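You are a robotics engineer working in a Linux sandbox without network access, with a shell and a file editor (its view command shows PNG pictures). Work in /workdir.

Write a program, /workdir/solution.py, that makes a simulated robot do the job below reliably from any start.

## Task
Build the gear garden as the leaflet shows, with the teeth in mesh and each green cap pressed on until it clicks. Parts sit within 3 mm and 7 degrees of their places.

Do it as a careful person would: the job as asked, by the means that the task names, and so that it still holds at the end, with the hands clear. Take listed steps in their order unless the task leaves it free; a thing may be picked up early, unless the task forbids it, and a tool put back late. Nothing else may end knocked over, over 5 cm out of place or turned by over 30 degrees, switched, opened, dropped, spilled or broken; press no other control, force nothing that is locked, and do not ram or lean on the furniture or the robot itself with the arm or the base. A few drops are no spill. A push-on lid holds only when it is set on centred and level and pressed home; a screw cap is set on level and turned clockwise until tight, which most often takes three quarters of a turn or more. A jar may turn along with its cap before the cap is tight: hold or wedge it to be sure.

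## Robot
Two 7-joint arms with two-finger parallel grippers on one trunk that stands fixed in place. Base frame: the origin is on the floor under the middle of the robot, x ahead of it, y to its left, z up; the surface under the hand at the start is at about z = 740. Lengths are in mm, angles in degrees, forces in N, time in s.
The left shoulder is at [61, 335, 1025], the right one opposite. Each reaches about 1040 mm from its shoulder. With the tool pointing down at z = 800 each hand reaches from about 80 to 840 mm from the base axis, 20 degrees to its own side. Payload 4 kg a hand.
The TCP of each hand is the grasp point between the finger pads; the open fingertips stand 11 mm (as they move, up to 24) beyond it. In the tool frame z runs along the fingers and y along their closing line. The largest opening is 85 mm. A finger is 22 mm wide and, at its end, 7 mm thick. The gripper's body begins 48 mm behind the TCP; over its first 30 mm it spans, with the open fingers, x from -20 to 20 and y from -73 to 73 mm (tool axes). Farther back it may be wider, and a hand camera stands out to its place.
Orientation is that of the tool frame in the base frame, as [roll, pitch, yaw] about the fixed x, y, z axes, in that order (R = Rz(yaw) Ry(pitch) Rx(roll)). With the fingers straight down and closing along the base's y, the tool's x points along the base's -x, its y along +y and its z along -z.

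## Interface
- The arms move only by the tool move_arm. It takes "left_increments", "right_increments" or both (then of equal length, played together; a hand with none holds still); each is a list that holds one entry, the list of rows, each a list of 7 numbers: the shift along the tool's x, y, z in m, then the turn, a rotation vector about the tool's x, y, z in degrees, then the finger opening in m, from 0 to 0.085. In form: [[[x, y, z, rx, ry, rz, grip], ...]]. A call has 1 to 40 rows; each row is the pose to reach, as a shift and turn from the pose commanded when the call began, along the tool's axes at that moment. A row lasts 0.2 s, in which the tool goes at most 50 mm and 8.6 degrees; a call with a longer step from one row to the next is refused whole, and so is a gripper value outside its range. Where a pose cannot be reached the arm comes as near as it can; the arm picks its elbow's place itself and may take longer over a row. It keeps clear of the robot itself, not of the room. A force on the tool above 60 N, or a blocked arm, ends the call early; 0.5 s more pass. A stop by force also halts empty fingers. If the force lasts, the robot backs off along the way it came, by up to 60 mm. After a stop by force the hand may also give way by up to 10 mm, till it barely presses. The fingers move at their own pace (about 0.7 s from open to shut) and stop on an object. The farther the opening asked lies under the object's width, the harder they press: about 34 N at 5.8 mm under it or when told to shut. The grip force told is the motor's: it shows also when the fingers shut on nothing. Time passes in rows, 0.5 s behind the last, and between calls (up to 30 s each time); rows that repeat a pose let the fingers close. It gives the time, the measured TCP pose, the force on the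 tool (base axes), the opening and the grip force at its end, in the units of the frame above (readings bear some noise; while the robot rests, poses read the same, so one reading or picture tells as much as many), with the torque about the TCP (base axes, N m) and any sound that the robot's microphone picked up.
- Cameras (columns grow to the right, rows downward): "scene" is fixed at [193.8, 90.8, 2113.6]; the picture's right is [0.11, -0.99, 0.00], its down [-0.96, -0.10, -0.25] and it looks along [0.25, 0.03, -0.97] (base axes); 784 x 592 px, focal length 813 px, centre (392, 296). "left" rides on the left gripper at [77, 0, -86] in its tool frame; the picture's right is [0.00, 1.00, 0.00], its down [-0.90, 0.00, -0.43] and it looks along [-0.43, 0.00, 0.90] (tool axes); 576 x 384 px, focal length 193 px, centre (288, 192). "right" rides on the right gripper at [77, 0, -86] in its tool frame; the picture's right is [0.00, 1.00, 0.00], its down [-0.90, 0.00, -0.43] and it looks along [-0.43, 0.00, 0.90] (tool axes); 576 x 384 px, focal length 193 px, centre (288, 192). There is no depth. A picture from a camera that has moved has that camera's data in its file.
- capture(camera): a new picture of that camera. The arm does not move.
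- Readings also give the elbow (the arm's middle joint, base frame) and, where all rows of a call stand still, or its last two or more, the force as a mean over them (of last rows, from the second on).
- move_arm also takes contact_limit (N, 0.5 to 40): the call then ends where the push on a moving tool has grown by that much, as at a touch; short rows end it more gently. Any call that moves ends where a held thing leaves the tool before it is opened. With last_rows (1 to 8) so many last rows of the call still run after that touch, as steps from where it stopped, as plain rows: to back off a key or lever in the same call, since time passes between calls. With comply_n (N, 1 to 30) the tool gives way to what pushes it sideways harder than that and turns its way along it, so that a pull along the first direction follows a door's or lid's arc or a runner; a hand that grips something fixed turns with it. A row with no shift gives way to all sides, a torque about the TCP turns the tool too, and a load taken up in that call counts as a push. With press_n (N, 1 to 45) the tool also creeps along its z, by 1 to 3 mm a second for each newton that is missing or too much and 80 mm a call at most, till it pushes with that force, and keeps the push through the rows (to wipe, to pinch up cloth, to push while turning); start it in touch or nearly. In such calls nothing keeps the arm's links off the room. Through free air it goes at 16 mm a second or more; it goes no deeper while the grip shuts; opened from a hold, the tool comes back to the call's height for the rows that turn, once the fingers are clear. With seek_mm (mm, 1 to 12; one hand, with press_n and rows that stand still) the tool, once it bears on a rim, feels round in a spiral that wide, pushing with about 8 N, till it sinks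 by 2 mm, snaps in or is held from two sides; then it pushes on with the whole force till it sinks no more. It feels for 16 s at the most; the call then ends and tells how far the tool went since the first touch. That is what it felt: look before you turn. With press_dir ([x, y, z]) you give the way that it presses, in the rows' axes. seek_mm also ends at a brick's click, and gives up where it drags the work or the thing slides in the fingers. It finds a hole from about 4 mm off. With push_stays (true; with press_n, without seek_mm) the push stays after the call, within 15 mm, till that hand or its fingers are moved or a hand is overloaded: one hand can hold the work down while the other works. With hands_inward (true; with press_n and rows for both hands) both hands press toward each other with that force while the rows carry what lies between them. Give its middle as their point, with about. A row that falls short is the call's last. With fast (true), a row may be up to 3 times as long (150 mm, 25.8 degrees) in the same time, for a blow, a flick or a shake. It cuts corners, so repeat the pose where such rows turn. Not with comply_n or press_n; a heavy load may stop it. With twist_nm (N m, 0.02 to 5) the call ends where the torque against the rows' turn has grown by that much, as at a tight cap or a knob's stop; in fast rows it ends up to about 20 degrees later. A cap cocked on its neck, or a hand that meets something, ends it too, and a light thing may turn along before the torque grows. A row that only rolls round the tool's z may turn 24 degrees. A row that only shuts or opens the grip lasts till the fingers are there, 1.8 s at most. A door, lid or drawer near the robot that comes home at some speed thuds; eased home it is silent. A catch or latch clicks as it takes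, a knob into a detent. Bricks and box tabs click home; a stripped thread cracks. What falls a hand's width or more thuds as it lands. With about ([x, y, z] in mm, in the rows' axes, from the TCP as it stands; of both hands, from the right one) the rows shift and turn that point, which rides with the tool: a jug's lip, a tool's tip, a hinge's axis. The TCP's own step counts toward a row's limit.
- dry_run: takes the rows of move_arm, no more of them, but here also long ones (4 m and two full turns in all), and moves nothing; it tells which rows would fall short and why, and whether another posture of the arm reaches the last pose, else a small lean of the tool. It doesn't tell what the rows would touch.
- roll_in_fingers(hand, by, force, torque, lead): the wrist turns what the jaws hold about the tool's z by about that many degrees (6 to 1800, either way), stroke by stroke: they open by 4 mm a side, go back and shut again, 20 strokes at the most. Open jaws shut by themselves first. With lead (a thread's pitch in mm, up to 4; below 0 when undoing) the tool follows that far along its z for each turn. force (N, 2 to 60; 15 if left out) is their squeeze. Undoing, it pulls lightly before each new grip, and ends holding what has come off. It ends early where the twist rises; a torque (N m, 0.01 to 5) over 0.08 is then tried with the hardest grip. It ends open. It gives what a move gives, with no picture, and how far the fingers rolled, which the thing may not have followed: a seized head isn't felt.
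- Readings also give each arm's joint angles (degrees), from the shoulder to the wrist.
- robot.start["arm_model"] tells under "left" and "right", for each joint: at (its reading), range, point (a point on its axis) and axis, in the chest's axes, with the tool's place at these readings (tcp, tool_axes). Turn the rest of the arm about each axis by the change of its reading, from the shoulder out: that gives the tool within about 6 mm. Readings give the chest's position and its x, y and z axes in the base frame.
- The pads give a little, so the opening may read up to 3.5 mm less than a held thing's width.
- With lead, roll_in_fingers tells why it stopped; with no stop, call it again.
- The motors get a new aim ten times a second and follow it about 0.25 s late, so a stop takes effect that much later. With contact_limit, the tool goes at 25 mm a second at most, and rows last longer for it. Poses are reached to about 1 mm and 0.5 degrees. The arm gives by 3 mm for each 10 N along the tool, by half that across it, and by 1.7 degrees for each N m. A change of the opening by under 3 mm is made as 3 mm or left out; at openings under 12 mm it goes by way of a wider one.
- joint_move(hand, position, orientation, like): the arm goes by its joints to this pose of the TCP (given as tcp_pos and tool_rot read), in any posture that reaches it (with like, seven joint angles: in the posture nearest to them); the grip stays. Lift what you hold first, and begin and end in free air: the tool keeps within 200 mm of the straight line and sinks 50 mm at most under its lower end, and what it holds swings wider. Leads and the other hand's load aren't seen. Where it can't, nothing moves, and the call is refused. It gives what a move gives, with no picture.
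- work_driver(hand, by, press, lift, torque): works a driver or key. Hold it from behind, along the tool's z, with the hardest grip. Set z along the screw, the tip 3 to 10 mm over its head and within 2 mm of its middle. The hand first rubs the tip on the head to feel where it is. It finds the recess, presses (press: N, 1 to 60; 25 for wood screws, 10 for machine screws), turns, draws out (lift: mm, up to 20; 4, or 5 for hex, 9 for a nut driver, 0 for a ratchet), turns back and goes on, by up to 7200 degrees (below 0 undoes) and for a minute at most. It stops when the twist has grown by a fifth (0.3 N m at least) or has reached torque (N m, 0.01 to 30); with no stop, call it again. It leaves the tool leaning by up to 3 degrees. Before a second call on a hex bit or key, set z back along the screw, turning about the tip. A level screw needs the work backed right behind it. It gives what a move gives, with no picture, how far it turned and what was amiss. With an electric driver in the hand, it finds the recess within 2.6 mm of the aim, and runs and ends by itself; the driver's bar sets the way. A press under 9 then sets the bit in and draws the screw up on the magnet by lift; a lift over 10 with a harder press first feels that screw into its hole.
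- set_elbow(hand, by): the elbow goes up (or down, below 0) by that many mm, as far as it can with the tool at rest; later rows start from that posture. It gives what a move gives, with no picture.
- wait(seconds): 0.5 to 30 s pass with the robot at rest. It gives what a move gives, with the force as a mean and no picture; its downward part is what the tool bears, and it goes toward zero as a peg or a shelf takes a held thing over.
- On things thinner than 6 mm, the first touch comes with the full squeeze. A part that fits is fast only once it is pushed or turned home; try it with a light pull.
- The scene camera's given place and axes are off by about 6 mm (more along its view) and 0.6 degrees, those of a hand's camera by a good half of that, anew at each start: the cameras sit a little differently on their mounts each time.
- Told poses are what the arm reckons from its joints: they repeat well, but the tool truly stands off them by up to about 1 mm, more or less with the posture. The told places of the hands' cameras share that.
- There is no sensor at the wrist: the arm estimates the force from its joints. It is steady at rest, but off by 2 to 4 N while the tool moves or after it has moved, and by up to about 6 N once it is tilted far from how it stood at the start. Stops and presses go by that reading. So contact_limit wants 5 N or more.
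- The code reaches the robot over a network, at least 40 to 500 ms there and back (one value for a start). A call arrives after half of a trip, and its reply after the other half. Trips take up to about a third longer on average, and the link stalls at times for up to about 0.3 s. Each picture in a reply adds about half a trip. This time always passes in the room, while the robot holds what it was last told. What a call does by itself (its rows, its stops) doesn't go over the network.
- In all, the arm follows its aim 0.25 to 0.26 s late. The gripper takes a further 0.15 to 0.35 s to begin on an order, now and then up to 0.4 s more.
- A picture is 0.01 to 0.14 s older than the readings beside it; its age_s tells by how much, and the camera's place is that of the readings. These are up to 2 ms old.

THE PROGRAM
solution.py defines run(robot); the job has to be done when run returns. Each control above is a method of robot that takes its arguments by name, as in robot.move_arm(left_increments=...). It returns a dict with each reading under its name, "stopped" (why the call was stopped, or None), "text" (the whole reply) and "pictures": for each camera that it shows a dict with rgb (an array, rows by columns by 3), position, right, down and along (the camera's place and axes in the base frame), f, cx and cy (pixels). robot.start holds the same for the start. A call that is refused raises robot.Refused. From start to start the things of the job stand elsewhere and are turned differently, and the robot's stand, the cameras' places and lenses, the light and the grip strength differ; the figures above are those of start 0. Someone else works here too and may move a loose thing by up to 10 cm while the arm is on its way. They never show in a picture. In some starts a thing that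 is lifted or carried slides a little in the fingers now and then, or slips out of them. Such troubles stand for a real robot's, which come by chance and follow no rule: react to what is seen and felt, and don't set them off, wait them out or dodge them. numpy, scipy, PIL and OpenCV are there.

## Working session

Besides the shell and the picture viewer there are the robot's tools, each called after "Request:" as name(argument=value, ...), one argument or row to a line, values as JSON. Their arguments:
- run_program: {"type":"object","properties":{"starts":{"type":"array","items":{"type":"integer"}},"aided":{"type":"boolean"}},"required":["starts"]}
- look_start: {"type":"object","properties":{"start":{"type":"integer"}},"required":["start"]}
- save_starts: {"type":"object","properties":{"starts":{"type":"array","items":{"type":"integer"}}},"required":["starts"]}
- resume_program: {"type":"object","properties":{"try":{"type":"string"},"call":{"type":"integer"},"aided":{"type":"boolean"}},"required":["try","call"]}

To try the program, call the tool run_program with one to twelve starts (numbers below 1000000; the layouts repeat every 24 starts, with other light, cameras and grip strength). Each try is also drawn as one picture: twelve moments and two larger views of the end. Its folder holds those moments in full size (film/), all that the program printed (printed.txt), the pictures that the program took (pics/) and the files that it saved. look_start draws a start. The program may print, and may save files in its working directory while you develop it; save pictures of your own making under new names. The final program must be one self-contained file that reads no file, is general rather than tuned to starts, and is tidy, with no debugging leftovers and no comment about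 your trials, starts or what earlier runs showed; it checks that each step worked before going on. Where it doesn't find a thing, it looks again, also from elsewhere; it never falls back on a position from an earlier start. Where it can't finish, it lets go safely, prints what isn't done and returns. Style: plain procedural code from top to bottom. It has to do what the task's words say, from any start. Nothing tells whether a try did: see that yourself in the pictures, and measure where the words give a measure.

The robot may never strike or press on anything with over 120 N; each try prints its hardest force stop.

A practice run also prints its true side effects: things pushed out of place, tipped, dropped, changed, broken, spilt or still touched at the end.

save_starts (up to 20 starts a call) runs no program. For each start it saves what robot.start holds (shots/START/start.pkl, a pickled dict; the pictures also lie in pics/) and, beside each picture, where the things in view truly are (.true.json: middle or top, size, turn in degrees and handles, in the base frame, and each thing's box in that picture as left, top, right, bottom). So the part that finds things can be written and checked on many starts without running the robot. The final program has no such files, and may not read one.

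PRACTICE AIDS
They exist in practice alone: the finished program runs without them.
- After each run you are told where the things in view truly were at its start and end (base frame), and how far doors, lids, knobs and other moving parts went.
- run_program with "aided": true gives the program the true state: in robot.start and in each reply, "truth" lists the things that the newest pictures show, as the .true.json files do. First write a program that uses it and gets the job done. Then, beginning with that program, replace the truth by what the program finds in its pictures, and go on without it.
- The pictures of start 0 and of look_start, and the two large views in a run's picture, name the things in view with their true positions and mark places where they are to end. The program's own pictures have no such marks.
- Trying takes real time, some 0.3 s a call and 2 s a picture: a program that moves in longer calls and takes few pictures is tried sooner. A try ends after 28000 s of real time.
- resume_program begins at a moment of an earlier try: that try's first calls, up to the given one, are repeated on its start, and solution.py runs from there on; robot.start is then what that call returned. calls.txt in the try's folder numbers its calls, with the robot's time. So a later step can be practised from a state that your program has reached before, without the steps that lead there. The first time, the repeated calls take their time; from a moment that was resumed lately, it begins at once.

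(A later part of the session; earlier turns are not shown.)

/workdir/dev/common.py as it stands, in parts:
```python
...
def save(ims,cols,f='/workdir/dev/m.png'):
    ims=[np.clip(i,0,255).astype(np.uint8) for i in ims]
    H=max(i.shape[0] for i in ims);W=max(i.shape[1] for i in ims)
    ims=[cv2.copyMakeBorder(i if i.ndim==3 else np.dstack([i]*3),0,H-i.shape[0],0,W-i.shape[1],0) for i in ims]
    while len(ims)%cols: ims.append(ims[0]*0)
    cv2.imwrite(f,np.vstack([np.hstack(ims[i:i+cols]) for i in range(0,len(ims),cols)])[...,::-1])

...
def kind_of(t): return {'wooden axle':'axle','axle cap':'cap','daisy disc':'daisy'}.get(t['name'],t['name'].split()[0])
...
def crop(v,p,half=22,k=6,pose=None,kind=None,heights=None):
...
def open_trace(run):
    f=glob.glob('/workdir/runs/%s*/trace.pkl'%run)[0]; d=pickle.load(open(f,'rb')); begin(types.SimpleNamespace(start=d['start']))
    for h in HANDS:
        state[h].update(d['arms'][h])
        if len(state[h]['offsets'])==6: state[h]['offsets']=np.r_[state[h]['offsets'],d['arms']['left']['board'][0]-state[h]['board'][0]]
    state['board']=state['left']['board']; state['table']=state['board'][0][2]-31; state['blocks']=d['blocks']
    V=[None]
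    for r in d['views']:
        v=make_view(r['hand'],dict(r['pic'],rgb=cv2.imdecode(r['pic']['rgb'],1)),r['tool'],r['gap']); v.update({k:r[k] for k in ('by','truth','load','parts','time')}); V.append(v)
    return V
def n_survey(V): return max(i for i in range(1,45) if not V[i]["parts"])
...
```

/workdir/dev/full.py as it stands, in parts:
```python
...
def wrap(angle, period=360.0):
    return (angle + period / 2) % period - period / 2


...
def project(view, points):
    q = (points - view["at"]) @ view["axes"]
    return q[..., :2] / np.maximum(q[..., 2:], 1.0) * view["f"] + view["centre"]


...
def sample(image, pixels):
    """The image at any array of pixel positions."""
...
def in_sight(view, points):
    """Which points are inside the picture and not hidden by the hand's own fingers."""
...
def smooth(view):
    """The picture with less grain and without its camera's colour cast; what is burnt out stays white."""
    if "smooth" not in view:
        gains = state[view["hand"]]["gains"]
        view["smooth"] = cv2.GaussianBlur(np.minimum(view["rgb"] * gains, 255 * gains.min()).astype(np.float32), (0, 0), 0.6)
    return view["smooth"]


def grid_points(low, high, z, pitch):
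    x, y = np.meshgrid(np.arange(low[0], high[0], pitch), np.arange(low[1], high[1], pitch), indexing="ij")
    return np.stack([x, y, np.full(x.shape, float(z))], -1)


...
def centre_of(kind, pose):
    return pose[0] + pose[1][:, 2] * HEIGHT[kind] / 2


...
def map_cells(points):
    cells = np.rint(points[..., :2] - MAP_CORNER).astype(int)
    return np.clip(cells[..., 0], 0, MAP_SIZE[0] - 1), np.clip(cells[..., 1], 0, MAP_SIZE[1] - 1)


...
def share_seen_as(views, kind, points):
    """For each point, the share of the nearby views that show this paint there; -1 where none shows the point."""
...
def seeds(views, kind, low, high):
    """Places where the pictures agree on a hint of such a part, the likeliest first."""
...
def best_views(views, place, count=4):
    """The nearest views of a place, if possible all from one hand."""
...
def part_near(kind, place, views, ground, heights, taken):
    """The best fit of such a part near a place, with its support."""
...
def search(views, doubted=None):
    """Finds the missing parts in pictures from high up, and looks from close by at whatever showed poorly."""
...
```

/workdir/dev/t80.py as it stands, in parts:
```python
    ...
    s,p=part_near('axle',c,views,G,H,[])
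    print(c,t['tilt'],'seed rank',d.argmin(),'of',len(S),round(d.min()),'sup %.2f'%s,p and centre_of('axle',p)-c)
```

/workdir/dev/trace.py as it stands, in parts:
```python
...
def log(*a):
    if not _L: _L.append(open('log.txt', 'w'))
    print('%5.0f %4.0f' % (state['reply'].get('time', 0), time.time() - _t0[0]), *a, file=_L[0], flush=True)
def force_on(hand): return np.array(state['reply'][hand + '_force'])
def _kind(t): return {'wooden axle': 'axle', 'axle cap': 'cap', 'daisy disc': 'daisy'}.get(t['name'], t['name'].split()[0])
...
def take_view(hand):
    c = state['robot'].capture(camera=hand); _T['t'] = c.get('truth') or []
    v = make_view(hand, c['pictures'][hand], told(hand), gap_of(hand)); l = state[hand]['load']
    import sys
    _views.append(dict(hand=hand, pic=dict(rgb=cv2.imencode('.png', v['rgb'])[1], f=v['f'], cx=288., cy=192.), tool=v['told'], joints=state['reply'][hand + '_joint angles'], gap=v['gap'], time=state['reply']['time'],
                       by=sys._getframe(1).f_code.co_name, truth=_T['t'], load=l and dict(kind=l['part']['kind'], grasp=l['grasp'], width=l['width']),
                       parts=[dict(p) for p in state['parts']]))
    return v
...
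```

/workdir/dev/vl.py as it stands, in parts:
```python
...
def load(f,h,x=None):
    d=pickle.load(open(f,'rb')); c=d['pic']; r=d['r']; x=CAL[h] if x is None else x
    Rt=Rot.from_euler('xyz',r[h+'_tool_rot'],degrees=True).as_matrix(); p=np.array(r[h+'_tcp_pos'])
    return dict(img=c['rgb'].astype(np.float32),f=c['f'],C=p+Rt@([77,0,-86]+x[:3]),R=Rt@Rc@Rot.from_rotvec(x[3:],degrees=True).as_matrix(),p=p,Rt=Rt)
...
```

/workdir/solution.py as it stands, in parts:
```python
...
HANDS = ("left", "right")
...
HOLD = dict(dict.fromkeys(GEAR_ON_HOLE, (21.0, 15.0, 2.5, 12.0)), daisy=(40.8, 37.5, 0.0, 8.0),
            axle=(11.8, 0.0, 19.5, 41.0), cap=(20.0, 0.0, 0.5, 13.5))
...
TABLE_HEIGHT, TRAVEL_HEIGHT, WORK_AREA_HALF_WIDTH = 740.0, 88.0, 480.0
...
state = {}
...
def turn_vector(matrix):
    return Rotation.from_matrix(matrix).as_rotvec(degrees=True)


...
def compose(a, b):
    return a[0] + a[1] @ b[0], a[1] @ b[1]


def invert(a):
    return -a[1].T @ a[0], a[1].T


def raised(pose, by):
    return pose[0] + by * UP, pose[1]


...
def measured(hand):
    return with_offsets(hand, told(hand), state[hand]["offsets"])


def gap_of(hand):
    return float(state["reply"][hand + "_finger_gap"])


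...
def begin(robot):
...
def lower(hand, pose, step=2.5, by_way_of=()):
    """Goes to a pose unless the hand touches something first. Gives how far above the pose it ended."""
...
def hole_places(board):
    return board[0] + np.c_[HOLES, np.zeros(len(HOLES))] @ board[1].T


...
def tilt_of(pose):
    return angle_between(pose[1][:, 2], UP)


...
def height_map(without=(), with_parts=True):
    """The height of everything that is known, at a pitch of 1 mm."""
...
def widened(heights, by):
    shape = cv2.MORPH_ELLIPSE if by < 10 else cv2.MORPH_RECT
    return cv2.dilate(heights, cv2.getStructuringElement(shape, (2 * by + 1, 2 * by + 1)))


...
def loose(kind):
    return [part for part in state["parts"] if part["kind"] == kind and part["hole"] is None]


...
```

View /workdir/dev/m.png

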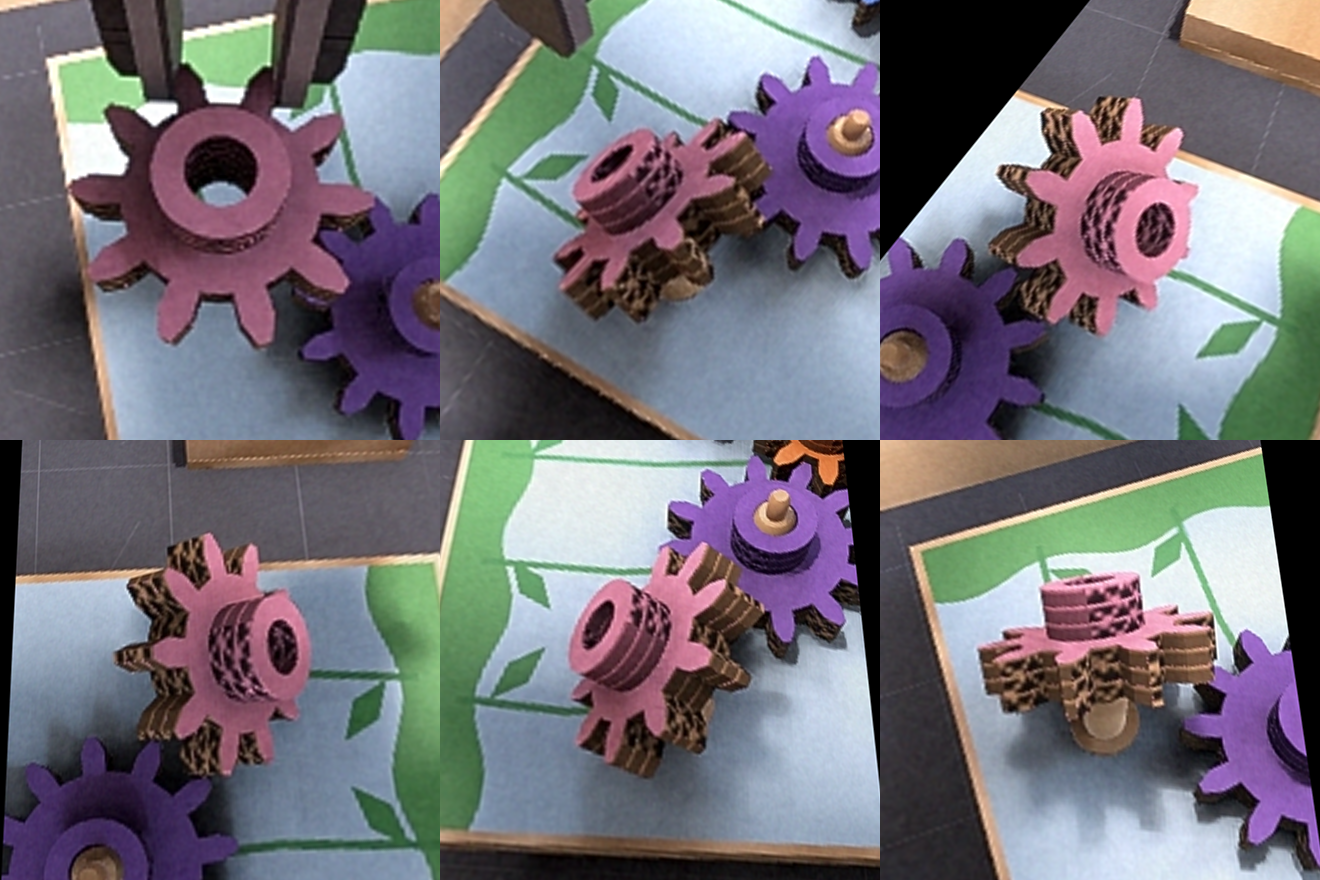

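```bash
cd /workdir/dev && cat > t82.py <<'E'
import glob,re,collections
rows=[]
for f in sorted(glob.glob('/workdir/runs/03[1-4]_start*/log.txt')):
    cur=None
    for l in open(f):
        m=re.search(r'PLAN (\w+) (\w+) .*lean (\d+)(.) side \S+ open.*\| place .* lean (\d+)(.) side (\S+) (\S+)',l)
        if m:
            cur=dict(run=f.split('/')[3],kind=m[1],hand=m[2],lean=m[5]+m[6],side=m[7],hole=m[8],low=[],hand_err=None,seat=None); rows.append(cur)
        elif cur is not None:
            m=re.search(r'in hand #\d+ (\S+) .* t(\d+) h\S+ err (\[.*?\]) t(\d+)',l)
            if m: cur['hand_err']=(m[1],m[2],m[3],m[4])
            m=re.search(r'seat \d offset (.*)',l)
            if m: cur['seat']=m[1]
            m=re.search(r'lower short (\S+) xy (\[.*?\])',l)
            if m and cur['seat']: cur['low'].append((float(m[1]),m[2]))
            if 'refit' in l or 'TROUBLE' in l:
                if cur['seat']: cur=None
C=collections.Counter()
for r in rows:
    if not r['low']: continue
    k=r['kind']; miss=r['low'][0][0]>5; C[k,miss]+=1
    if miss and k not in('axle','cap'): print(r['run'],k,r['hand'],r['lean'],r['side'],r['hand_err'],r['seat'],r['low'][0],[x[0] for x in r['low'][1:]])
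print(sorted(C.items()))
E
python t82.py
```

```text
031_start83 pink left 5^ -7 ('18.1', '0', '[ 1.   0.1 -6.1]', '12') [-1.2  0.8 -0. ] (11.9, '[-0.1  0.3]') [11.6, 11.7, 11.7, 11.6, 11.4, 11.2, 10.0, 10.4, 9.3, 8.8, 8.6, 8.4, 7.7]
032_start108 pink left 5^ -9 ('18.0', '0', '[ 0.8  0.5 -0.6]', '0') [-0.   0.2 -0. ] (14.4, '[-0.5 -0. ]') [10.6, 10.6, 9.9, 9.3, 9.3, 8.3, 8.2, 7.4, 6.8, 6.9, 6.7, 6.8, 6.7]
034_start120 pink left 5^ -25 ('20.8', '0', '[ 0.9 -0.3 -3.3]', '7') [ 0.3  0.4 -0. ] (14.6, '[-0.4  0.4]') [16.0, 16.0, 15.7, 15.6, 16.8, 15.3, 15.4, 16.2, 16.0, 16.1, 14.7, 16.1, 15.7]
034_start125 pink left 5^ -15 ('20.7', '0', '[0.5 0.1 0.9]', '0') [-0.2 -0.5 -0. ] (22.5, '[ 0.8 -0.4]') [20.2, 5.2, 4.0]
[(('axle', False), 128), (('axle', True), 46), (('blue', False), 26), (('cap', False), 141), (('cap', True), 9), (('daisy', False), 24), (('orange', False), 26), (('pink', False), 25), (('pink', True), 4), (('purple', False), 26), (('red', False), 27), (('yellow', False), 26)]
```

```bash
cd /workdir/dev && cat > t83.py <<'E'
import glob,re,collections
out=collections.defaultdict(list)
for f in sorted(glob.glob('/workdir/runs/03[0-4]_start*/log.txt')):
    cur=None;last=''
    for l in open(f):
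        if 'refit' in l and 'True' in l: last=l
        m=re.search(r'PLAN (\w+) (\w+) .*?pick (\[.*?\]) lean (\d+)(.) side (\S+) open',l)
        if m: cur=m; ref=last
        g=re.search(r'grip 15.0 -> (\S+) (\S+)',l)
        if g and cur:
            h=re.search(r'(\w+) (\[.*?\]) t(\d+) h(\S+)',ref)
            out[cur[1]].append((f.split('/')[3][2:],cur[4]+cur[5],float(g[1]),float(g[2]),cur[6],h[2]))
for k,v in out.items():
    print(k,' '.join('%.1f/%.0f'%(x[2],x[3]) for x in v))
for x in out['pink']: print(x)
E
python t83.py
```

```text
blue 20.8/21 20.9/18 20.7/18 20.8/18 20.7/18 20.9/17 20.9/20 20.8/19 20.7/21 20.8/16 20.6/20 20.9/26 20.9/26 20.9/26 20.7/19 20.9/19 20.8/39 20.8/19 20.8/17 20.9/20 20.8/19 20.8/17 20.7/19 20.9/20 20.7/19 20.7/17 20.8/33 20.8/22 20.8/18 20.9/34 20.7/26 20.8/16 20.9/20 20.8/18
yellow 19.2/13 19.2/17 19.2/12 19.2/12 19.2/11 19.1/14 19.1/9 19.2/15 19.3/11 19.2/12 19.2/15 19.2/16 19.2/16 19.2/15 19.3/14 19.2/24 18.8/8 19.1/12 19.2/15 19.2/9 19.2/11 19.2/17 19.2/12 19.2/18 19.2/10 19.2/24 19.1/17 19.2/12 19.2/24 19.0/20 19.2/12 19.1/15 19.2/16
red 21.2/19 21.1/21 21.1/18 21.3/14 21.1/17 21.3/18 21.2/20 21.1/15 21.3/20 21.3/13 21.2/16 21.3/20 21.1/26 21.3/18 21.2/18 21.2/38 21.2/11 21.1/14 21.1/25 21.2/12 21.3/17 21.3/19 21.1/15 21.2/20 21.1/17 21.1/16 21.2/34 21.1/21 21.3/17 21.1/31 21.1/25 21.2/16 21.2/21 21.1/17
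orange 19.2/14 19.2/16 19.2/10 19.2/12 19.2/10 19.1/14 19.1/9 19.2/11 19.3/11 19.2/12 19.2/16 19.2/17 19.2/14 19.3/13 19.2/24 19.2/10 19.1/12 19.2/15 19.2/10 19.2/12 19.2/15 19.2/13 19.2/17 19.2/9 19.2/26 19.1/14 19.2/11 19.2/25 19.0/20 19.2/11 19.1/16 19.2/16
purple 21.2/19 21.1/19 21.3/14 21.1/18 21.3/17 21.2/20 21.1/14 21.3/20 21.3/13 21.2/16 21.3/20 21.1/26 21.3/18 21.2/19 21.2/38 21.2/12 21.1/14 21.1/25 21.2/12 21.3/15 21.3/19 21.1/15 21.2/22 21.2/22 21.1/16 21.2/34 21.1/21 21.3/17 21.1/31 21.1/26 21.2/16 21.2/20 21.1/18
pink 14.8/0 20.8/18 18.0/13 20.7/14 20.8/18 20.7/18 20.9/15 20.9/13 20.8/20 20.7/13 20.8/16 20.6/19 20.9/26 18.1/9 20.7/19 20.9/19 18.0/15 20.8/31 20.8/11 18.8/11 20.9/25 20.8/12 20.8/16 18.0/11 20.4/18 20.9/14 20.7/20 20.7/13 20.8/34 18.2/11 20.8/20 20.5/19 20.8/17 20.9/30 18.4/14 20.7/26 20.8/16 20.9/20 20.8/17
axle 21.1/16
('0_start72', '5^', 14.8, 0.3, '-27', '[772.8 232.1 761.2]')
('0_start72', '10^', 20.8, 17.5, '6', '[783.6 169.2 761.4]')
('0_start77', '0^', 18.0, 12.7, '48', '[764.6 315.5 761.1]')
('0_start81', '0v', 20.7, 14.1, '-39', '[769.5 314.9 761.3]')
('0_start86', '0v', 20.8, 18.0, '-28', '[755.8 186.  759.7]')
('0_start90', '0v', 20.7, 17.8, '-23', '[629.2 380.1 760.7]')
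('0_start91', '0v', 20.9, 15.2, '-25', '[747.4 214.5 762.1]')
('1_start73', '0^', 20.9, 12.8, '-6', '[737.7 380.9 760.8]')
('1_start74', '0v', 20.8, 20.1, '-23', '[630.3 379.4 760.7]')
('1_start75', '0^', 20.7, 12.7, '-12', '[640.6 439.4 761.3]')
('1_start76', '0v', 20.8, 16.1, '-10', '[754.5 337.1 760.4]')
('1_start79', '0^', 20.6, 19.1, '5', '[570.1 422.8 761.8]')
('1_start82', '0v', 20.9, 26.2, '-32', '[625.5 307.5 760.7]')
('1_start83', '5^', 18.1, 9.4, '134', '[379.3 390.4 750.9]')
('1_start83', '5^', 20.7, 18.8, '-118', '[378.7 390.6 750.9]')
('2_start102', '0^', 20.9, 18.7, '13', '[631.5 381.3 762. ]')
('2_start108', '5^', 18.0, 15.0, '-94', '[351.6 495.3 751.4]')
('2_start108', '0^', 20.8, 30.8, '159', '[351.2 492.4 750.6]')
('2_start109', '0^', 20.8, 11.4, '11', '[751.1 348.1 761.7]')
('2_start113', '0^', 18.8, 10.7, '-2', '[623.  412.5 762.6]')
('2_start98', '0^', 20.9, 25.1, '-23', '[631.  380.5 761.5]')
('3_start109', '0^', 20.8, 11.6, '10', '[728.  441.  762.2]')
('3_start111', '0^', 20.8, 15.7, '8', '[609.  381.6 762.2]')
('3_start112', '5^', 18.0, 10.9, '5', '[769.  163.3 761.4]')
('3_start112', '5^', 20.4, 18.4, '-31', '[769.1 162.9 760.7]')
('3_start116', '0^', 20.9, 14.0, '-38', '[748.6 165.  761.6]')
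('3_start117', '0v', 20.7, 19.6, '13', '[631.4 380.6 762.9]')
('3_start118', '0v', 20.7, 13.4, '-92', '[428.3 465.3 751. ]')
('3_start119', '5^', 20.8, 34.2, '-50', '[775.3 300.  762.8]')
('4_start120', '5^', 18.2, 10.8, '-27', '[773.2 232.4 762.1]')
('4_start120', '1^', 20.8, 20.4, '45', '[773.4 232.4 760.7]')
('4_start120', '10^', 20.5, 18.6, '9', '[774.6 232.  760. ]')
('4_start121', '0^', 20.8, 16.9, '-6', '[738.3 380.8 764.7]')
('4_start123', '0v', 20.9, 30.0, '-12', '[640.4 440.8 762.8]')
('4_start125', '0v', 18.4, 13.7, '48', '[764.8 316.2 762.3]')
('4_start125', '5^', 20.7, 25.7, '12', '[765.2 316.3 761.9]')
('4_start127', '0v', 20.8, 16.0, '5', '[569.7 421.2 762.4]')
('4_start128', '0^', 20.9, 20.4, '-71', '[430.6 505.8 752.9]')
('4_start129', '0v', 20.8, 17.4, '-39', '[769.1 313.9 762. ]')
```

```bash
cd /workdir/dev && cat > t84.py <<'E'
from common import *
import re
for f in sorted(glob.glob('/workdir/runs/03[1-4]_start*/log.txt')):
    run=f.split('/')[3]; cur=None; d=None
    for l in open(f):
        if 'refit' in l and 'True' in l: last=l
        m=re.search(r'PLAN (pink|blue) (\w+) .*?pick \[(.*?)\] lean (\d+)(.) side (\S+) open',l)
        if 'PLAN' in l: cur=m; ref=last
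        g=re.search(r'grip 15.0 -> (\S+) (\S+)',l)
        if g and cur:
            if d is None:
                try: d=pickle.load(open(f.replace('log.txt','trace.pkl'),'rb'))
                except Exception: break
            n=int(re.search(r'#(\d+)',ref)[1]); T=[t for t in d['views'][n-1]['truth'] if kind_of(t)==cur[1]]
            if T:
                p=np.array(cur[3].split(),float)
                if cur[1]=='pink': print(run,cur[1],g[1],g[2],'dir in gear %.0f'%wrap(float(cur[6])+180-T[0]['yaw']),'lean',cur[4]+cur[5],'z',p[2]-T[0]['centre'][2],T[0]['tilt'])
E
timeout 500 python t84.py | sort -k8,8n
```

```text
031_start79 pink 20.6 19.1 dir in gear -162 lean 0^ z 15.600000000000023 0
031_start83 pink 20.7 18.8 dir in gear -162 lean 5^ z 14.5 0
032_start102 pink 20.9 18.7 dir in gear -162 lean 0^ z 15.799999999999955 0
033_start117 pink 20.7 19.6 dir in gear -162 lean 0v z 16.700000000000045 0
033_start119 pink 20.8 34.2 dir in gear -162 lean 5^ z 17.5 0
034_start127 pink 20.8 16.0 dir in gear -162 lean 0v z 16.200000000000045 0
031_start82 pink 20.9 26.2 dir in gear -126 lean 0v z 14.5 0
032_start109 pink 20.8 11.4 dir in gear -126 lean 0^ z 15.399999999999977 0
033_start109 pink 20.8 11.6 dir in gear -126 lean 0^ z 16.0 0
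033_start112 pink 20.4 18.4 dir in gear -126 lean 5^ z 15.299999999999955 0
033_start118 pink 20.7 13.4 dir in gear -126 lean 0v z 13.700000000000045 0
034_start125 pink 20.7 25.7 dir in gear -126 lean 5^ z 16.5 0
032_start108 pink 18.0 15.0 dir in gear -90 lean 5^ z 15.0 0
032_start113 pink 18.8 10.7 dir in gear -90 lean 0^ z 16.399999999999977 0
033_start112 pink 18.0 10.9 dir in gear -90 lean 5^ z 16.0 0
034_start120 pink 18.2 10.8 dir in gear -90 lean 5^ z 16.700000000000045 0
034_start125 pink 18.4 13.7 dir in gear -90 lean 0v z 16.100000000000023 0
034_start120 pink 20.5 18.6 dir in gear -54 lean 10^ z 15.299999999999955 0
031_start73 pink 20.9 12.8 dir in gear -18 lean 0^ z 14.600000000000023 0
034_start120 pink 20.8 20.4 dir in gear -18 lean 1^ z 17.799999999999955 0
034_start121 pink 20.8 16.9 dir in gear -18 lean 0^ z 18.5 0
034_start128 pink 20.9 20.4 dir in gear -18 lean 0^ z 15.700000000000045 0
031_start76 pink 20.8 16.1 dir in gear 18 lean 0v z 14.200000000000045 0
033_start116 pink 20.9 14.0 dir in gear 18 lean 0^ z 15.399999999999977 0
034_start129 pink 20.8 17.4 dir in gear 18 lean 0v z 15.700000000000045 0
033_start111 pink 20.8 15.7 dir in gear 54 lean 0^ z 15.899999999999977 0
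031_start83 pink 18.1 9.4 dir in gear 90 lean 5^ z 14.5 0
031_start74 pink 20.8 20.1 dir in gear 162 lean 0v z 14.399999999999977 0
031_start75 pink 20.7 12.7 dir in gear 162 lean 0^ z 15.100000000000023 0
032_start108 pink 20.8 30.8 dir in gear 162 lean 0^ z 13.399999999999977 0
032_start98 pink 20.9 25.1 dir in gear 162 lean 0^ z 15.200000000000045 0
034_start123 pink 20.9 30.0 dir in gear 162 lean 0v z 16.600000000000023 0
```

```bash
cd /workdir/dev && sed -i "s/if cur\[1\]=='pink': print/if cur[1]=='blue': print/" t84.py && timeout 500 python t84.py | sort -k8,8n | cut -d' ' -f1-10 | awk '{printf "%s/%s@%s  ",$3,$4,$8}'; echo; cat > t85.py <<'E'
from common import *
V=open_trace('034_start120')
for n in range(129,138):
    print(n,V[n]['by'],[(t['centre'],t['tilt'],t['yaw'],t.get('size')) for t in V[n]['truth'] if kind_of(t)=='pink'])
print([t for t in V[130]['truth'] if kind_of(t)=='pink'])
V=open_trace('034_start125')
for n in range(125,134):
    print(n,V[n]['by'],[(t['centre'],t['tilt'],t['yaw'],t.get('size')) for t in V[n]['truth'] if kind_of(t)=='pink'])
E
timeout 100 python t85.py
```

```text
20.9/19.9@-162  20.8/17.4@-162  20.8/16.6@-162  20.8/19.1@-161  20.8/19.4@-161  20.7/16.7@-126  20.7/20.8@-90  20.9/19.6@-90  20.8/22.1@-55  20.8/19.4@-54  20.9/20.3@-54  20.7/18.9@-54  20.8/17.9@-18  20.9/20.2@-17  20.9/18.7@18  20.9/26.3@19  20.7/18.6@54  20.7/25.9@54  20.6/19.5@90  20.7/19.3@90  20.8/17.6@90  20.8/15.9@90  20.8/16.0@126  20.9/25.9@126  20.9/26.1@126  20.8/33.3@126  20.8/39.0@127  20.9/34.2@162  
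129 view_from [([773.0, 232.0, 761.0], 0, -117.0, [58.0, 56.0, 24.0])]
130 pick_up [([773.0, 232.0, 761.0], 0, -117.0, [58.0, 56.0, 24.0])]
131 view_from [([773.0, 232.0, 761.0], 0, -117.0, [58.0, 56.0, 24.0])]
132 view_from [([773.0, 232.0, 761.0], 0, -117.0, [58.0, 56.0, 24.0])]
133 pick_up [([773.0, 232.0, 761.0], 0, -117.0, [58.0, 56.0, 24.0])]
134 check_load [([548.0, 82.0, 841.0], 5, 173.0, [58.0, 56.0, 24.0])]
135 check_load [([590.0, 62.0, 841.0], 0, 173.0, [58.0, 56.0, 24.0])]
136 check_load [([546.0, 82.0, 843.0], 7, 173.0, [58.0, 56.0, 24.0])]
137 check_load [([590.0, 62.0, 843.0], 7, 173.0, [58.0, 56.0, 24.0])]
[{'name': 'pink gear', 'centre': [773.0, 232.0, 761.0], 'size': [58.0, 56.0, 24.0], 'yaw': -117.0, 'tilt': 0, 'foot_top_z': [749.0, 773.0]}]
125 view_from [([765.0, 316.0, 761.0], 0, -42.0, [58.0, 56.0, 24.0])]
126 pick_up [([765.0, 316.0, 761.0], 0, -42.0, [58.0, 56.0, 24.0])]
127 view_from [([765.0, 316.0, 761.0], 0, -42.0, [58.0, 56.0, 24.0])]
128 view_from [([765.0, 316.0, 761.0], 0, -42.0, [58.0, 56.0, 24.0])]
129 pick_up [([765.0, 316.0, 761.0], 0, -42.0, [58.0, 56.0, 24.0])]
130 check_load [([545.0, 74.0, 840.0], 0, -69.0, [58.0, 56.0, 24.0])]
131 check_load [([590.0, 61.0, 840.0], 0, -69.0, [58.0, 56.0, 24.0])]
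132 view_from [([580.0, 63.0, 810.0], 50, -76.0, [58.0, 56.0, 24.0])]
133 view_from [([580.0, 63.0, 810.0], 50, -76.0, [58.0, 56.0, 24.0])]
```

```bash
cd /workdir && ls dev | tr '\n' ' '; grep -l "resum" dev/*.py; grep -n "" runs/034_start125/calls.txt | awk -F: '$1>560 && $1<700' | cut -c1-150 | grep -v dry_run | head -60; grep -n "pink" runs/032_start113/log.txt | head; grep -A12 "PLAN pink" runs/032_start113/log.txt | cut -c1-200 | head -40
```

```text
c1.png c2.png common.py crop.py e1.py e10.py e11.py e2.py e3.py e4.py e5.py e6.py e7.py e8.py e9.py exp5.py full.py lib0.py m.png m1.png m2.png mont.py o1.txt sheet.py sheet0.png sheet1.png sheet2.png sheet3.png sub.py t1.py t10.py t11.py t12.py t13.py t14.py t15.py t16.py t17.py t18.py t19.py t2.py t20.py t21.py t22.py t23.py t24.py t25.py t26.py t27.py t28.py t3.py t30.py t31.py t32.py t33.py t4.py t40.py t41.py t42.py t43.py t44.py t45.py t46.py t47.py t48.py t49.py t5.py t50.py t51.py t52.py t53.py t54.py t55.py t6.py t60.py t61.py t62.py t63.py t64.py t65.py t66.py t67.py t68.py t69.out t69.py t7.py t70.py t71.py t72.py t73.py t74.py t75.py t76.py t77.py t78.py t79.py t8.py t80.py t81.py t82.py t83.py t84.py t85.py t9.py trace.py truth.py vl.py 561:561 619.9 s move_arm
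562:562 620.0 s capture
566:566 623.1 s move_arm
567:567 623.2 s capture
569:569 625.0 s move_arm
570:570 625.1 s capture
574:574 627.5 s move_arm
575:575 630.5 s move_arm
576:576 630.6 s capture
577:577 633.3 s move_arm
578:578 635.1 s move_arm
579:579 636.7 s move_arm
580:580 638.6 s move_arm
582:582 641.5 s move_arm
583:583 642.6 s joint_move
587:587 645.6 s move_arm
588:588 645.8 s capture
590:590 647.6 s move_arm
591:591 647.7 s capture
595:595 650.0 s move_arm
596:596 653.2 s move_arm
597:597 653.4 s capture
598:598 656.1 s move_arm
599:599 657.9 s move_arm
600:600 659.7 s move_arm
602:602 662.3 s move_arm
603:603 662.5 s capture
605:605 664.0 s move_arm
606:606 664.1 s capture
607:607 668.0 s move_arm
608:608 670.3 s move_arm
609:609 673.9 s move_arm
610:610 677.3 s move_arm
611:611 678.3 s move_arm
612:612 680.0 s move_arm
613:613 681.4 s move_arm
617:617 683.5 s move_arm
618:618 683.6 s capture
620:620 685.2 s move_arm
621:621 685.4 s capture
625:625 687.7 s move_arm
626:626 687.8 s capture
628:628 689.4 s move_arm
629:629 689.5 s capture
633:633 691.3 s move_arm
634:634 691.4 s capture
636:636 693.1 s move_arm
637:637 693.2 s capture
641:641 695.0 s move_arm
642:642 695.1 s capture
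644:644 696.7 s move_arm
645:645 696.9 s capture
649:649 698.7 s move_arm
650:650 698.8 s capture
652:652 700.6 s move_arm
653:653 700.7 s capture
657:657 702.5 s move_arm
658:658 702.6 s capture
660:660 704.3 s move_arm
661:661 704.4 s capture
9:  132 1085   found 0.66 pink [622.9 412.3 762.4] t0 h16 err [-0.1  0.3  1.4] t0 yaw 0.2
220: 1110 2394    refit #153 True 0.63 pink [623.  412.5 762.6] t0 h16 err [-0.   0.5  1.6] t0 yaw 0.2
222: 1110 2395 PLAN pink left cost 2.7 pick [591.5 413.5 777.4] lean 0^ side -2 open 31.0 | place [558.9  64.3 803.2] lean 0v side -5 5  w 21.0
224: 1126 2414    in hand #155 18.8 pink [541.6  65.4 840.9] t0 h13 err [-0.4 -0.6  1.9] t0 yaw 0.2 | moved [0. 0. 0.] [0. 0. 0.] 
227: 1144 2450    refit #158 True 0.62 pink [590.3  61.4 787.3] t0 h13 err [0.3 0.4 0.3] t0 yaw 0.2
 1110 2395 PLAN pink left cost 2.7 pick [591.5 413.5 777.4] lean 0^ side -2 open 31.0 | place [558.9  64.3 803.2] lean 0v side -5 5  w 21.0
 1121 2404    grip 15.0 -> 18.8 10.7
 1126 2414    in hand #155 18.8 pink [541.6  65.4 840.9] t0 h13 err [-0.4 -0.6  1.9] t0 yaw 0.2 | moved [0. 0. 0.] [0. 0. 0.] 
 1126 2414    seat 5 offset [-0.4 -0.5 -0. ]
 1134 2432    lower short -0.3 xy [0.1 0.2] F [-0.3  0.8  1.5]
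 1144 2450    refit #158 True 0.62 pink [590.3  61.4 787.3] t0 h13 err [0.3 0.4 0.3] t0 yaw 0.2
 1144 2450 find_parts 2 views, to #158 missing {}
 1158 2466    refit #160 True 0.83 daisy [764.3 -94.8 766.4] t0 h0 err [1.3 0.2 1.4] t0 yaw 0.2
 1158 2466 find_parts 2 views, to #160 missing {}
 1158 2467 PLAN daisy right cost 8.8 pick [760.4 -96.4 788.6] lean 15^ side 23 open 50.8 | place [607.7 188.9 818.5] lean 15^ side 73 2  w 40.8
 1169 2478    grip 37.5 -> 40.3 17.8
 1174 2486    in hand #162 40.3 daisy [592.3 139.5 833.3] t0 h50 err [1.3 0.5 1.3] t0 yaw 0.3 | moved [ 0.2  0.1 -0.1] [ 0.  -0.5  0. ] 
 1174 2486    seat 2 offset [ 0.4  0.4 -0. ]
```

```bash
cd /workdir/dev && cat > mkresume.py <<'E'
"mkresume.py RUN VIEW EXP : solution.py that takes up the state of a traced run at that view and calls EXP's experiment()"
import sys,pickle,glob,base64,zlib
run,n,exp=sys.argv[1],int(sys.argv[2]),sys.argv[3]
d=pickle.load(open(glob.glob('/workdir/runs/%s*/trace.pkl'%run)[0],'rb')); v=d['views'][n-1]
blob=base64.b64encode(zlib.compress(pickle.dumps(dict(start=d['start'],arms=d['arms'],blocks=d['blocks'],parts=v['parts'],load=v['load'],hand=v['hand'])))).decode()
src=''.join(open(f).read() for f in sorted(glob.glob('/workdir/src/*.py')))+open('/workdir/dev/trace.py').read()
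src+='''
import base64,zlib,types
def _run(robot):
    d=pickle.loads(zlib.decompress(base64.b64decode(%r)))
    begin(types.SimpleNamespace(start=d['start'])); state['robot']=robot
    state['reply']=robot.wait(seconds=0.5)
    state.update(parts=d['parts'],blocks=d['blocks'],busy=d['hand'],board=d['arms']['left']['board']); state['table']=state['board'][0][2]-31
    ground=height_map(with_parts=False); state['tall']=widened(ground*(ground>state['table']+TRAVEL_HEIGHT),20)
    for h in HANDS:
        state[h].update({k:d['arms'][h][k] for k in ('mount','offsets','gains')}); state[h].update(aim=measured(h),trust=0,grip=85.0 if gap_of(h)>80 else gap_of(h))
        state[h]['last_view']=take_view(h)
    if d['load']:
        h=d['hand']; l=d['load']; at=compose(measured(h),invert(l['grasp']))
        part=min(loose(l['kind']),key=lambda p:np.linalg.norm(p['pose'][0]-at[0]))
        state[h].update(grip=HOLD[l['kind']][1],load=dict(l,part=part,taken=dict(pose=compose(part['pose'],l['grasp']),opening=l['width']+10)))
    experiment()
def truth(kind,hand='left'):
    take_view(hand); return [(t['centre'],t['tilt'],t['yaw']) for t in _T['t'] if _kind(t)==kind]
'''%blob+open(exp).read()
open('/workdir/solution.py','w').write(src)
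E
cat > x1.py <<'E'
def experiment():
    h='left'; l=state[h]['load']; top=measured(h)
    foot=compose(top,invert(l['grasp'])); drop=foot[0][2]-(state['board'][0][2]+4)
    print('foot',foot[0],tilt_of(foot),'hole',hole_places(state['board'])[5],'drop',drop)
    for short in (32,28,26,25,24,23,22,21,20,18,16,13,10,5,0):
        goal=raised(top,short-drop); r=lower(h,goal,2.5 if short>30 else 1.0)
        print(short,round(r,1),(measured(h)[0]-goal[0])[:2],turn_vector(measured(h)[1]@top[1].T),force_on(h),truth('pink'),state['reply']['stopped'] and 'STOP')
E
python mkresume.py 034_start125 131 x1.py && cd .. && python -m py_compile solution.py
```

```text
(no output)
```

Request:
resume_program(
  try="034_start125",
  call=606,
  aided=true,
)

```text
start 125: the program ran to its end; ended at 689 s after 33 calls; force stops 0; side effects: gears pink is still touched; picture: runs/035_start125/film.png
truly, at the start (base frame, mm): wooden axle middle [471.0, -65.0, 774.0], turned -32.0 degrees; red gear middle [547.0, 505.0, 770.0], turned -117.0 degrees; wooden axle middle [523.0, -97.0, 781.0], turned -90.0 degrees; yellow gear middle [716.0, 409.0, 761.0], turned 164.0 degrees; wooden axle middle [670.0, -256.0, 748.0], turned 9.0 degrees; blue gear middle [414.0, 394.0, 748.0], turned -101.0 degrees; wooden axle middle [457.0, -159.0, 765.0], turned 86.0 degrees; orange gear middle [457.0, 272.0, 758.0], turned -21.0 degrees; wooden axle middle [448.0, -6.0, 765.0], turned 70.0 degrees; purple gear middle [730.0, 538.0, 759.0], turned -156.0 degrees; wooden axle middle [741.0, 45.0, 774.0], turned 102.0 degrees; pink gear middle [765.0, 316.0, 761.0], turned -42.0 degrees; daisy disc middle [763.0, -95.0, 765.0], turned -90.0 degrees; axle cap middle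 [628.0, -74.0, 757.0], turned -1.0 degrees; axle cap middle [746.0, -170.0, 757.0], turned 61.0 degrees; axle cap middle [651.0, -153.0, 757.0], turned 21.0 degrees
truly, at the end (base frame, mm): wooden axle middle [585.0, 268.0, 783.0], turned -30.0 degrees; red gear middle [585.0, 268.0, 796.0], turned -108.0 degrees; wooden axle middle [638.0, 157.0, 783.0], turned -96.0 degrees; yellow gear middle [624.0, 236.0, 787.0], turned 38.0 degrees; wooden axle middle [591.0, 61.0, 783.0], turned 45.0 degrees; blue gear middle [608.0, 193.0, 783.0], turned 112.0 degrees; wooden axle middle [624.0, 236.0, 783.0], turned 85.0 degrees; orange gear middle [638.0, 157.0, 787.0], turned 41.0 degrees; wooden axle middle [616.0, 111.0, 783.0], turned 28.0 degrees; purple gear middle [616.0, 110.0, 787.0], turned 127.0 degrees; wooden axle middle [608.0, 192.0, 783.0], turned 150.0 degrees; pink gear middle [580.0, 63.0, 810.0], turned -81.0 degrees; daisy disc middle [763.0, -95.0, 765.0], turned -90.0 degrees; axle cap middle [628.0, -74.0, 757.0], turned -1.0 degrees; axle cap middle [746.0, -170.0, 757.0], turned 61.0 degrees; axle cap middle [651.0, -153.0, 757.0], turned 21.0 degrees
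foot [590.3  61.2 829.5] 0.10754943745764152 hole [590.3  61.7 772.4] drop 53.1299395972477
32 -0.3 [ 0.1 -0.4] [-0.  0. -0.] [ 0.9 -0.8  2.1] [([594.0, 60.0, 819.0], 1, -69.0)] None
28 -0.4 [ 0.2 -0.1] [-0.  0. -0.] [-1.2 -0.5  2.2] [([594.0, 60.0, 815.0], 1, -69.0)] None
26 -0.6 [ 0.6 -0.5] [-0.  0. -0.] [-1.7 -1.   1.2] [([594.0, 60.0, 813.0], 1, -69.0)] None
25 0.0 [ 0.8 -0.4] [ 0.1 -0.1  0. ] [-1.  -0.6  1.7] [([594.0, 60.0, 812.0], 1, -69.0)] None
24 0.9 [ 0.8 -0.4] [ 0.  -0.2  0. ] [-1.4 -1.1  3.2] [([594.0, 60.0, 812.0], 1, -69.0)] None
23 1.4 [ 0.7 -0.4] [ 0.  -0.3  0. ] [-1.7 -1.   4.5] [([594.0, 60.0, 812.0], 1, -69.0)] None
22 1.5 [ 0.6 -0.7] [-0.1 -0.2 -0. ] [-1.6 -0.9  4.3] [([594.0, 60.0, 813.0], 4, -69.0)] None
21 1.7 [ 0.2 -0.7] [-0.1 -0.2 -0. ] [-1.6 -1.   5.3] [([593.0, 60.0, 813.0], 7, -69.0)] None
20 1.3 [-0.  -0.5] [-0.1 -0.2 -0. ] [-0.5 -1.3  5.4] [([592.0, 60.0, 814.0], 11, -70.0)] None
18 1.1 [-0.5 -0.3] [-0.1 -0.2 -0. ] [-1.9 -0.7  4.7] [([591.0, 60.0, 814.0], 18, -71.0)] None
16 2.0 [-0.3 -0. ] [-0.1 -0.2 -0.1] [-1.2 -0.4  4.4] [([590.0, 61.0, 815.0], 21, -71.0)] None
13 1.0 [-0.3 -0.2] [-0.1 -0.3 -0. ] [-1.6 -0.5  3.9] [([587.0, 61.0, 815.0], 32, -74.0)] None
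10 1.2 [-0.4 -0.3] [-0.1 -0.2 -0. ] [-2.3 -0.2  1.6] [([585.0, 62.0, 815.0], 40, -76.0)] None
5 0.6 [-0.7 -0.4] [-0.  0. -0.] [-3.2 -0.5  2. ] [([582.0, 63.0, 811.0], 47, -79.0)] None
0 4.0 [-1.6 -0.3] [ 0.1 -0.   0. ] [-1.1 -0.6  1.6] [([580.0, 63.0, 810.0], 51, -81.0)] STOP
```

```bash
cd /workdir/dev && rm -f m.png && cat > t86.py <<'E'
from common import *
V=open_trace('034_start124')
for n in range(44,104):
    T=[(t['centre'],t['tilt'],t['yaw']) for t in V[n]['truth'] if kind_of(t)=='axle' and t['centre'][1]<-150]
    if T and n%4==0: print(n,T)
c=np.array([528,-301,749.])
views=V[54:78]; vs=best_views(views,c,6)
print([ (V.index(v) if 0 else [i for i in range(1,110) if V[i] is v][0], np.round(v['at']-c)) for v in vs])
save([crop(v,c,55,4) for v in vs],3)
state['parts']=V[77]['parts']
H=height_map(); G=height_map(with_parts=False)
for views in (V[54:78],V[80:104]):
    eyes=np.array([v['at'][:2] for v in views]); S=seeds(views,'axle',eyes.min(0)-140,eyes.max(0)+140); d=np.linalg.norm((S-c)[:,:2],axis=1)
    s,p=part_near('axle',c,views,G,H,[])
    print('seed rank',d.argmin(),'of',len(S),round(d.min()),'sup %.2f'%s,p and centre_of('axle',p)-c,G[map_cells(c)])
E
timeout 300 python t86.py
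```

```text
44 [([579.0, -244.0, 748.0], 99, -167.0)]
48 [([528.0, -301.0, 749.0], 100, -179.0)]
52 [([528.0, -301.0, 749.0], 100, -179.0)]
56 [([528.0, -301.0, 749.0], 100, -179.0)]
60 [([528.0, -301.0, 749.0], 100, -179.0)]
64 [([528.0, -301.0, 749.0], 100, -179.0)]
68 [([528.0, -301.0, 749.0], 100, -179.0)]
72 [([528.0, -301.0, 749.0], 100, -179.0)]
76 [([528.0, -301.0, 749.0], 100, -179.0)]
80 [([528.0, -301.0, 749.0], 100, -179.0)]
84 [([528.0, -301.0, 749.0], 100, -179.0)]
88 [([528.0, -301.0, 749.0], 100, -179.0)]
92 [([528.0, -301.0, 749.0], 100, -179.0)]
96 [([528.0, -301.0, 749.0], 100, -179.0)]
100 [([528.0, -301.0, 749.0], 100, -179.0)]
[(61, array([ -3.,   8., 202.])), (58, array([ -3., 117., 202.])), (62, array([153.,   7., 201.])), (60, array([-158.,    7.,  202.])), (55, array([ -3., 226., 202.]))]
seed rank 3 of 52 14 sup 0.00 [0.77 0.61 4.66] 740.58185
seed rank 3 of 44 15 sup 0.21 [1.57 8.64 5.68] 740.58185
```

View /workdir/dev/m.png

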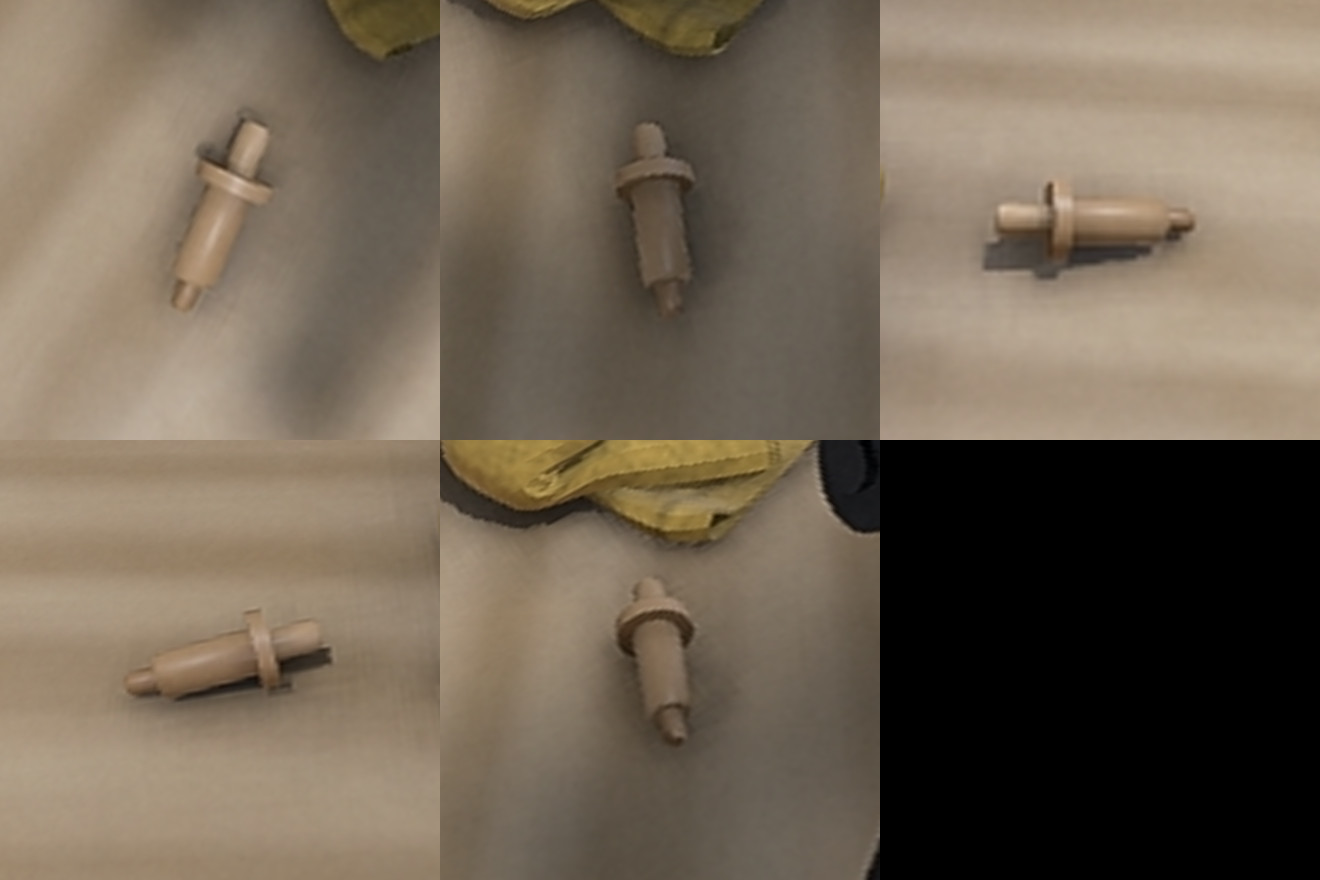

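```bash
cd /workdir/dev && rm -f m.png && cat > t87.py <<'E'
from common import *
ims=[]
for run in sys.argv[1:]:
    V=open_trace(run); n=n_survey(V); views=V[1:n+1]
    pts=state['board'][0]*[1,1,0]+grid_points((-450,-750),(400,750),state['table'],2.5)
    S=[]
    for v in views:
        near=np.linalg.norm((pts-v['at'])[...,:2],axis=-1)<v['at'][2]-state['table']+60
        ok=near&in_sight(v,pts); im=sample(smooth(v),project(v,pts)); im[~ok]=np.nan; S.append(im)
    im=np.nan_to_num(np.nanmedian(S,0)); im[:,[108,492]]=[255,0,0]
    w=share_seen_as(views,'axle',pts)
    ims+=[im[::-1,::-1],(np.clip(w,-.3,1)[::-1,::-1]+.3)*190]
save(ims,2)
E
timeout 400 python t87.py 034_start124 034_start129 033_start111 2>&1 | grep -v Warn | tail -3
```

```text
  im=np.nan_to_num(np.nanmedian(S,0)); im[:,[108,492]]=[255,0,0]
```

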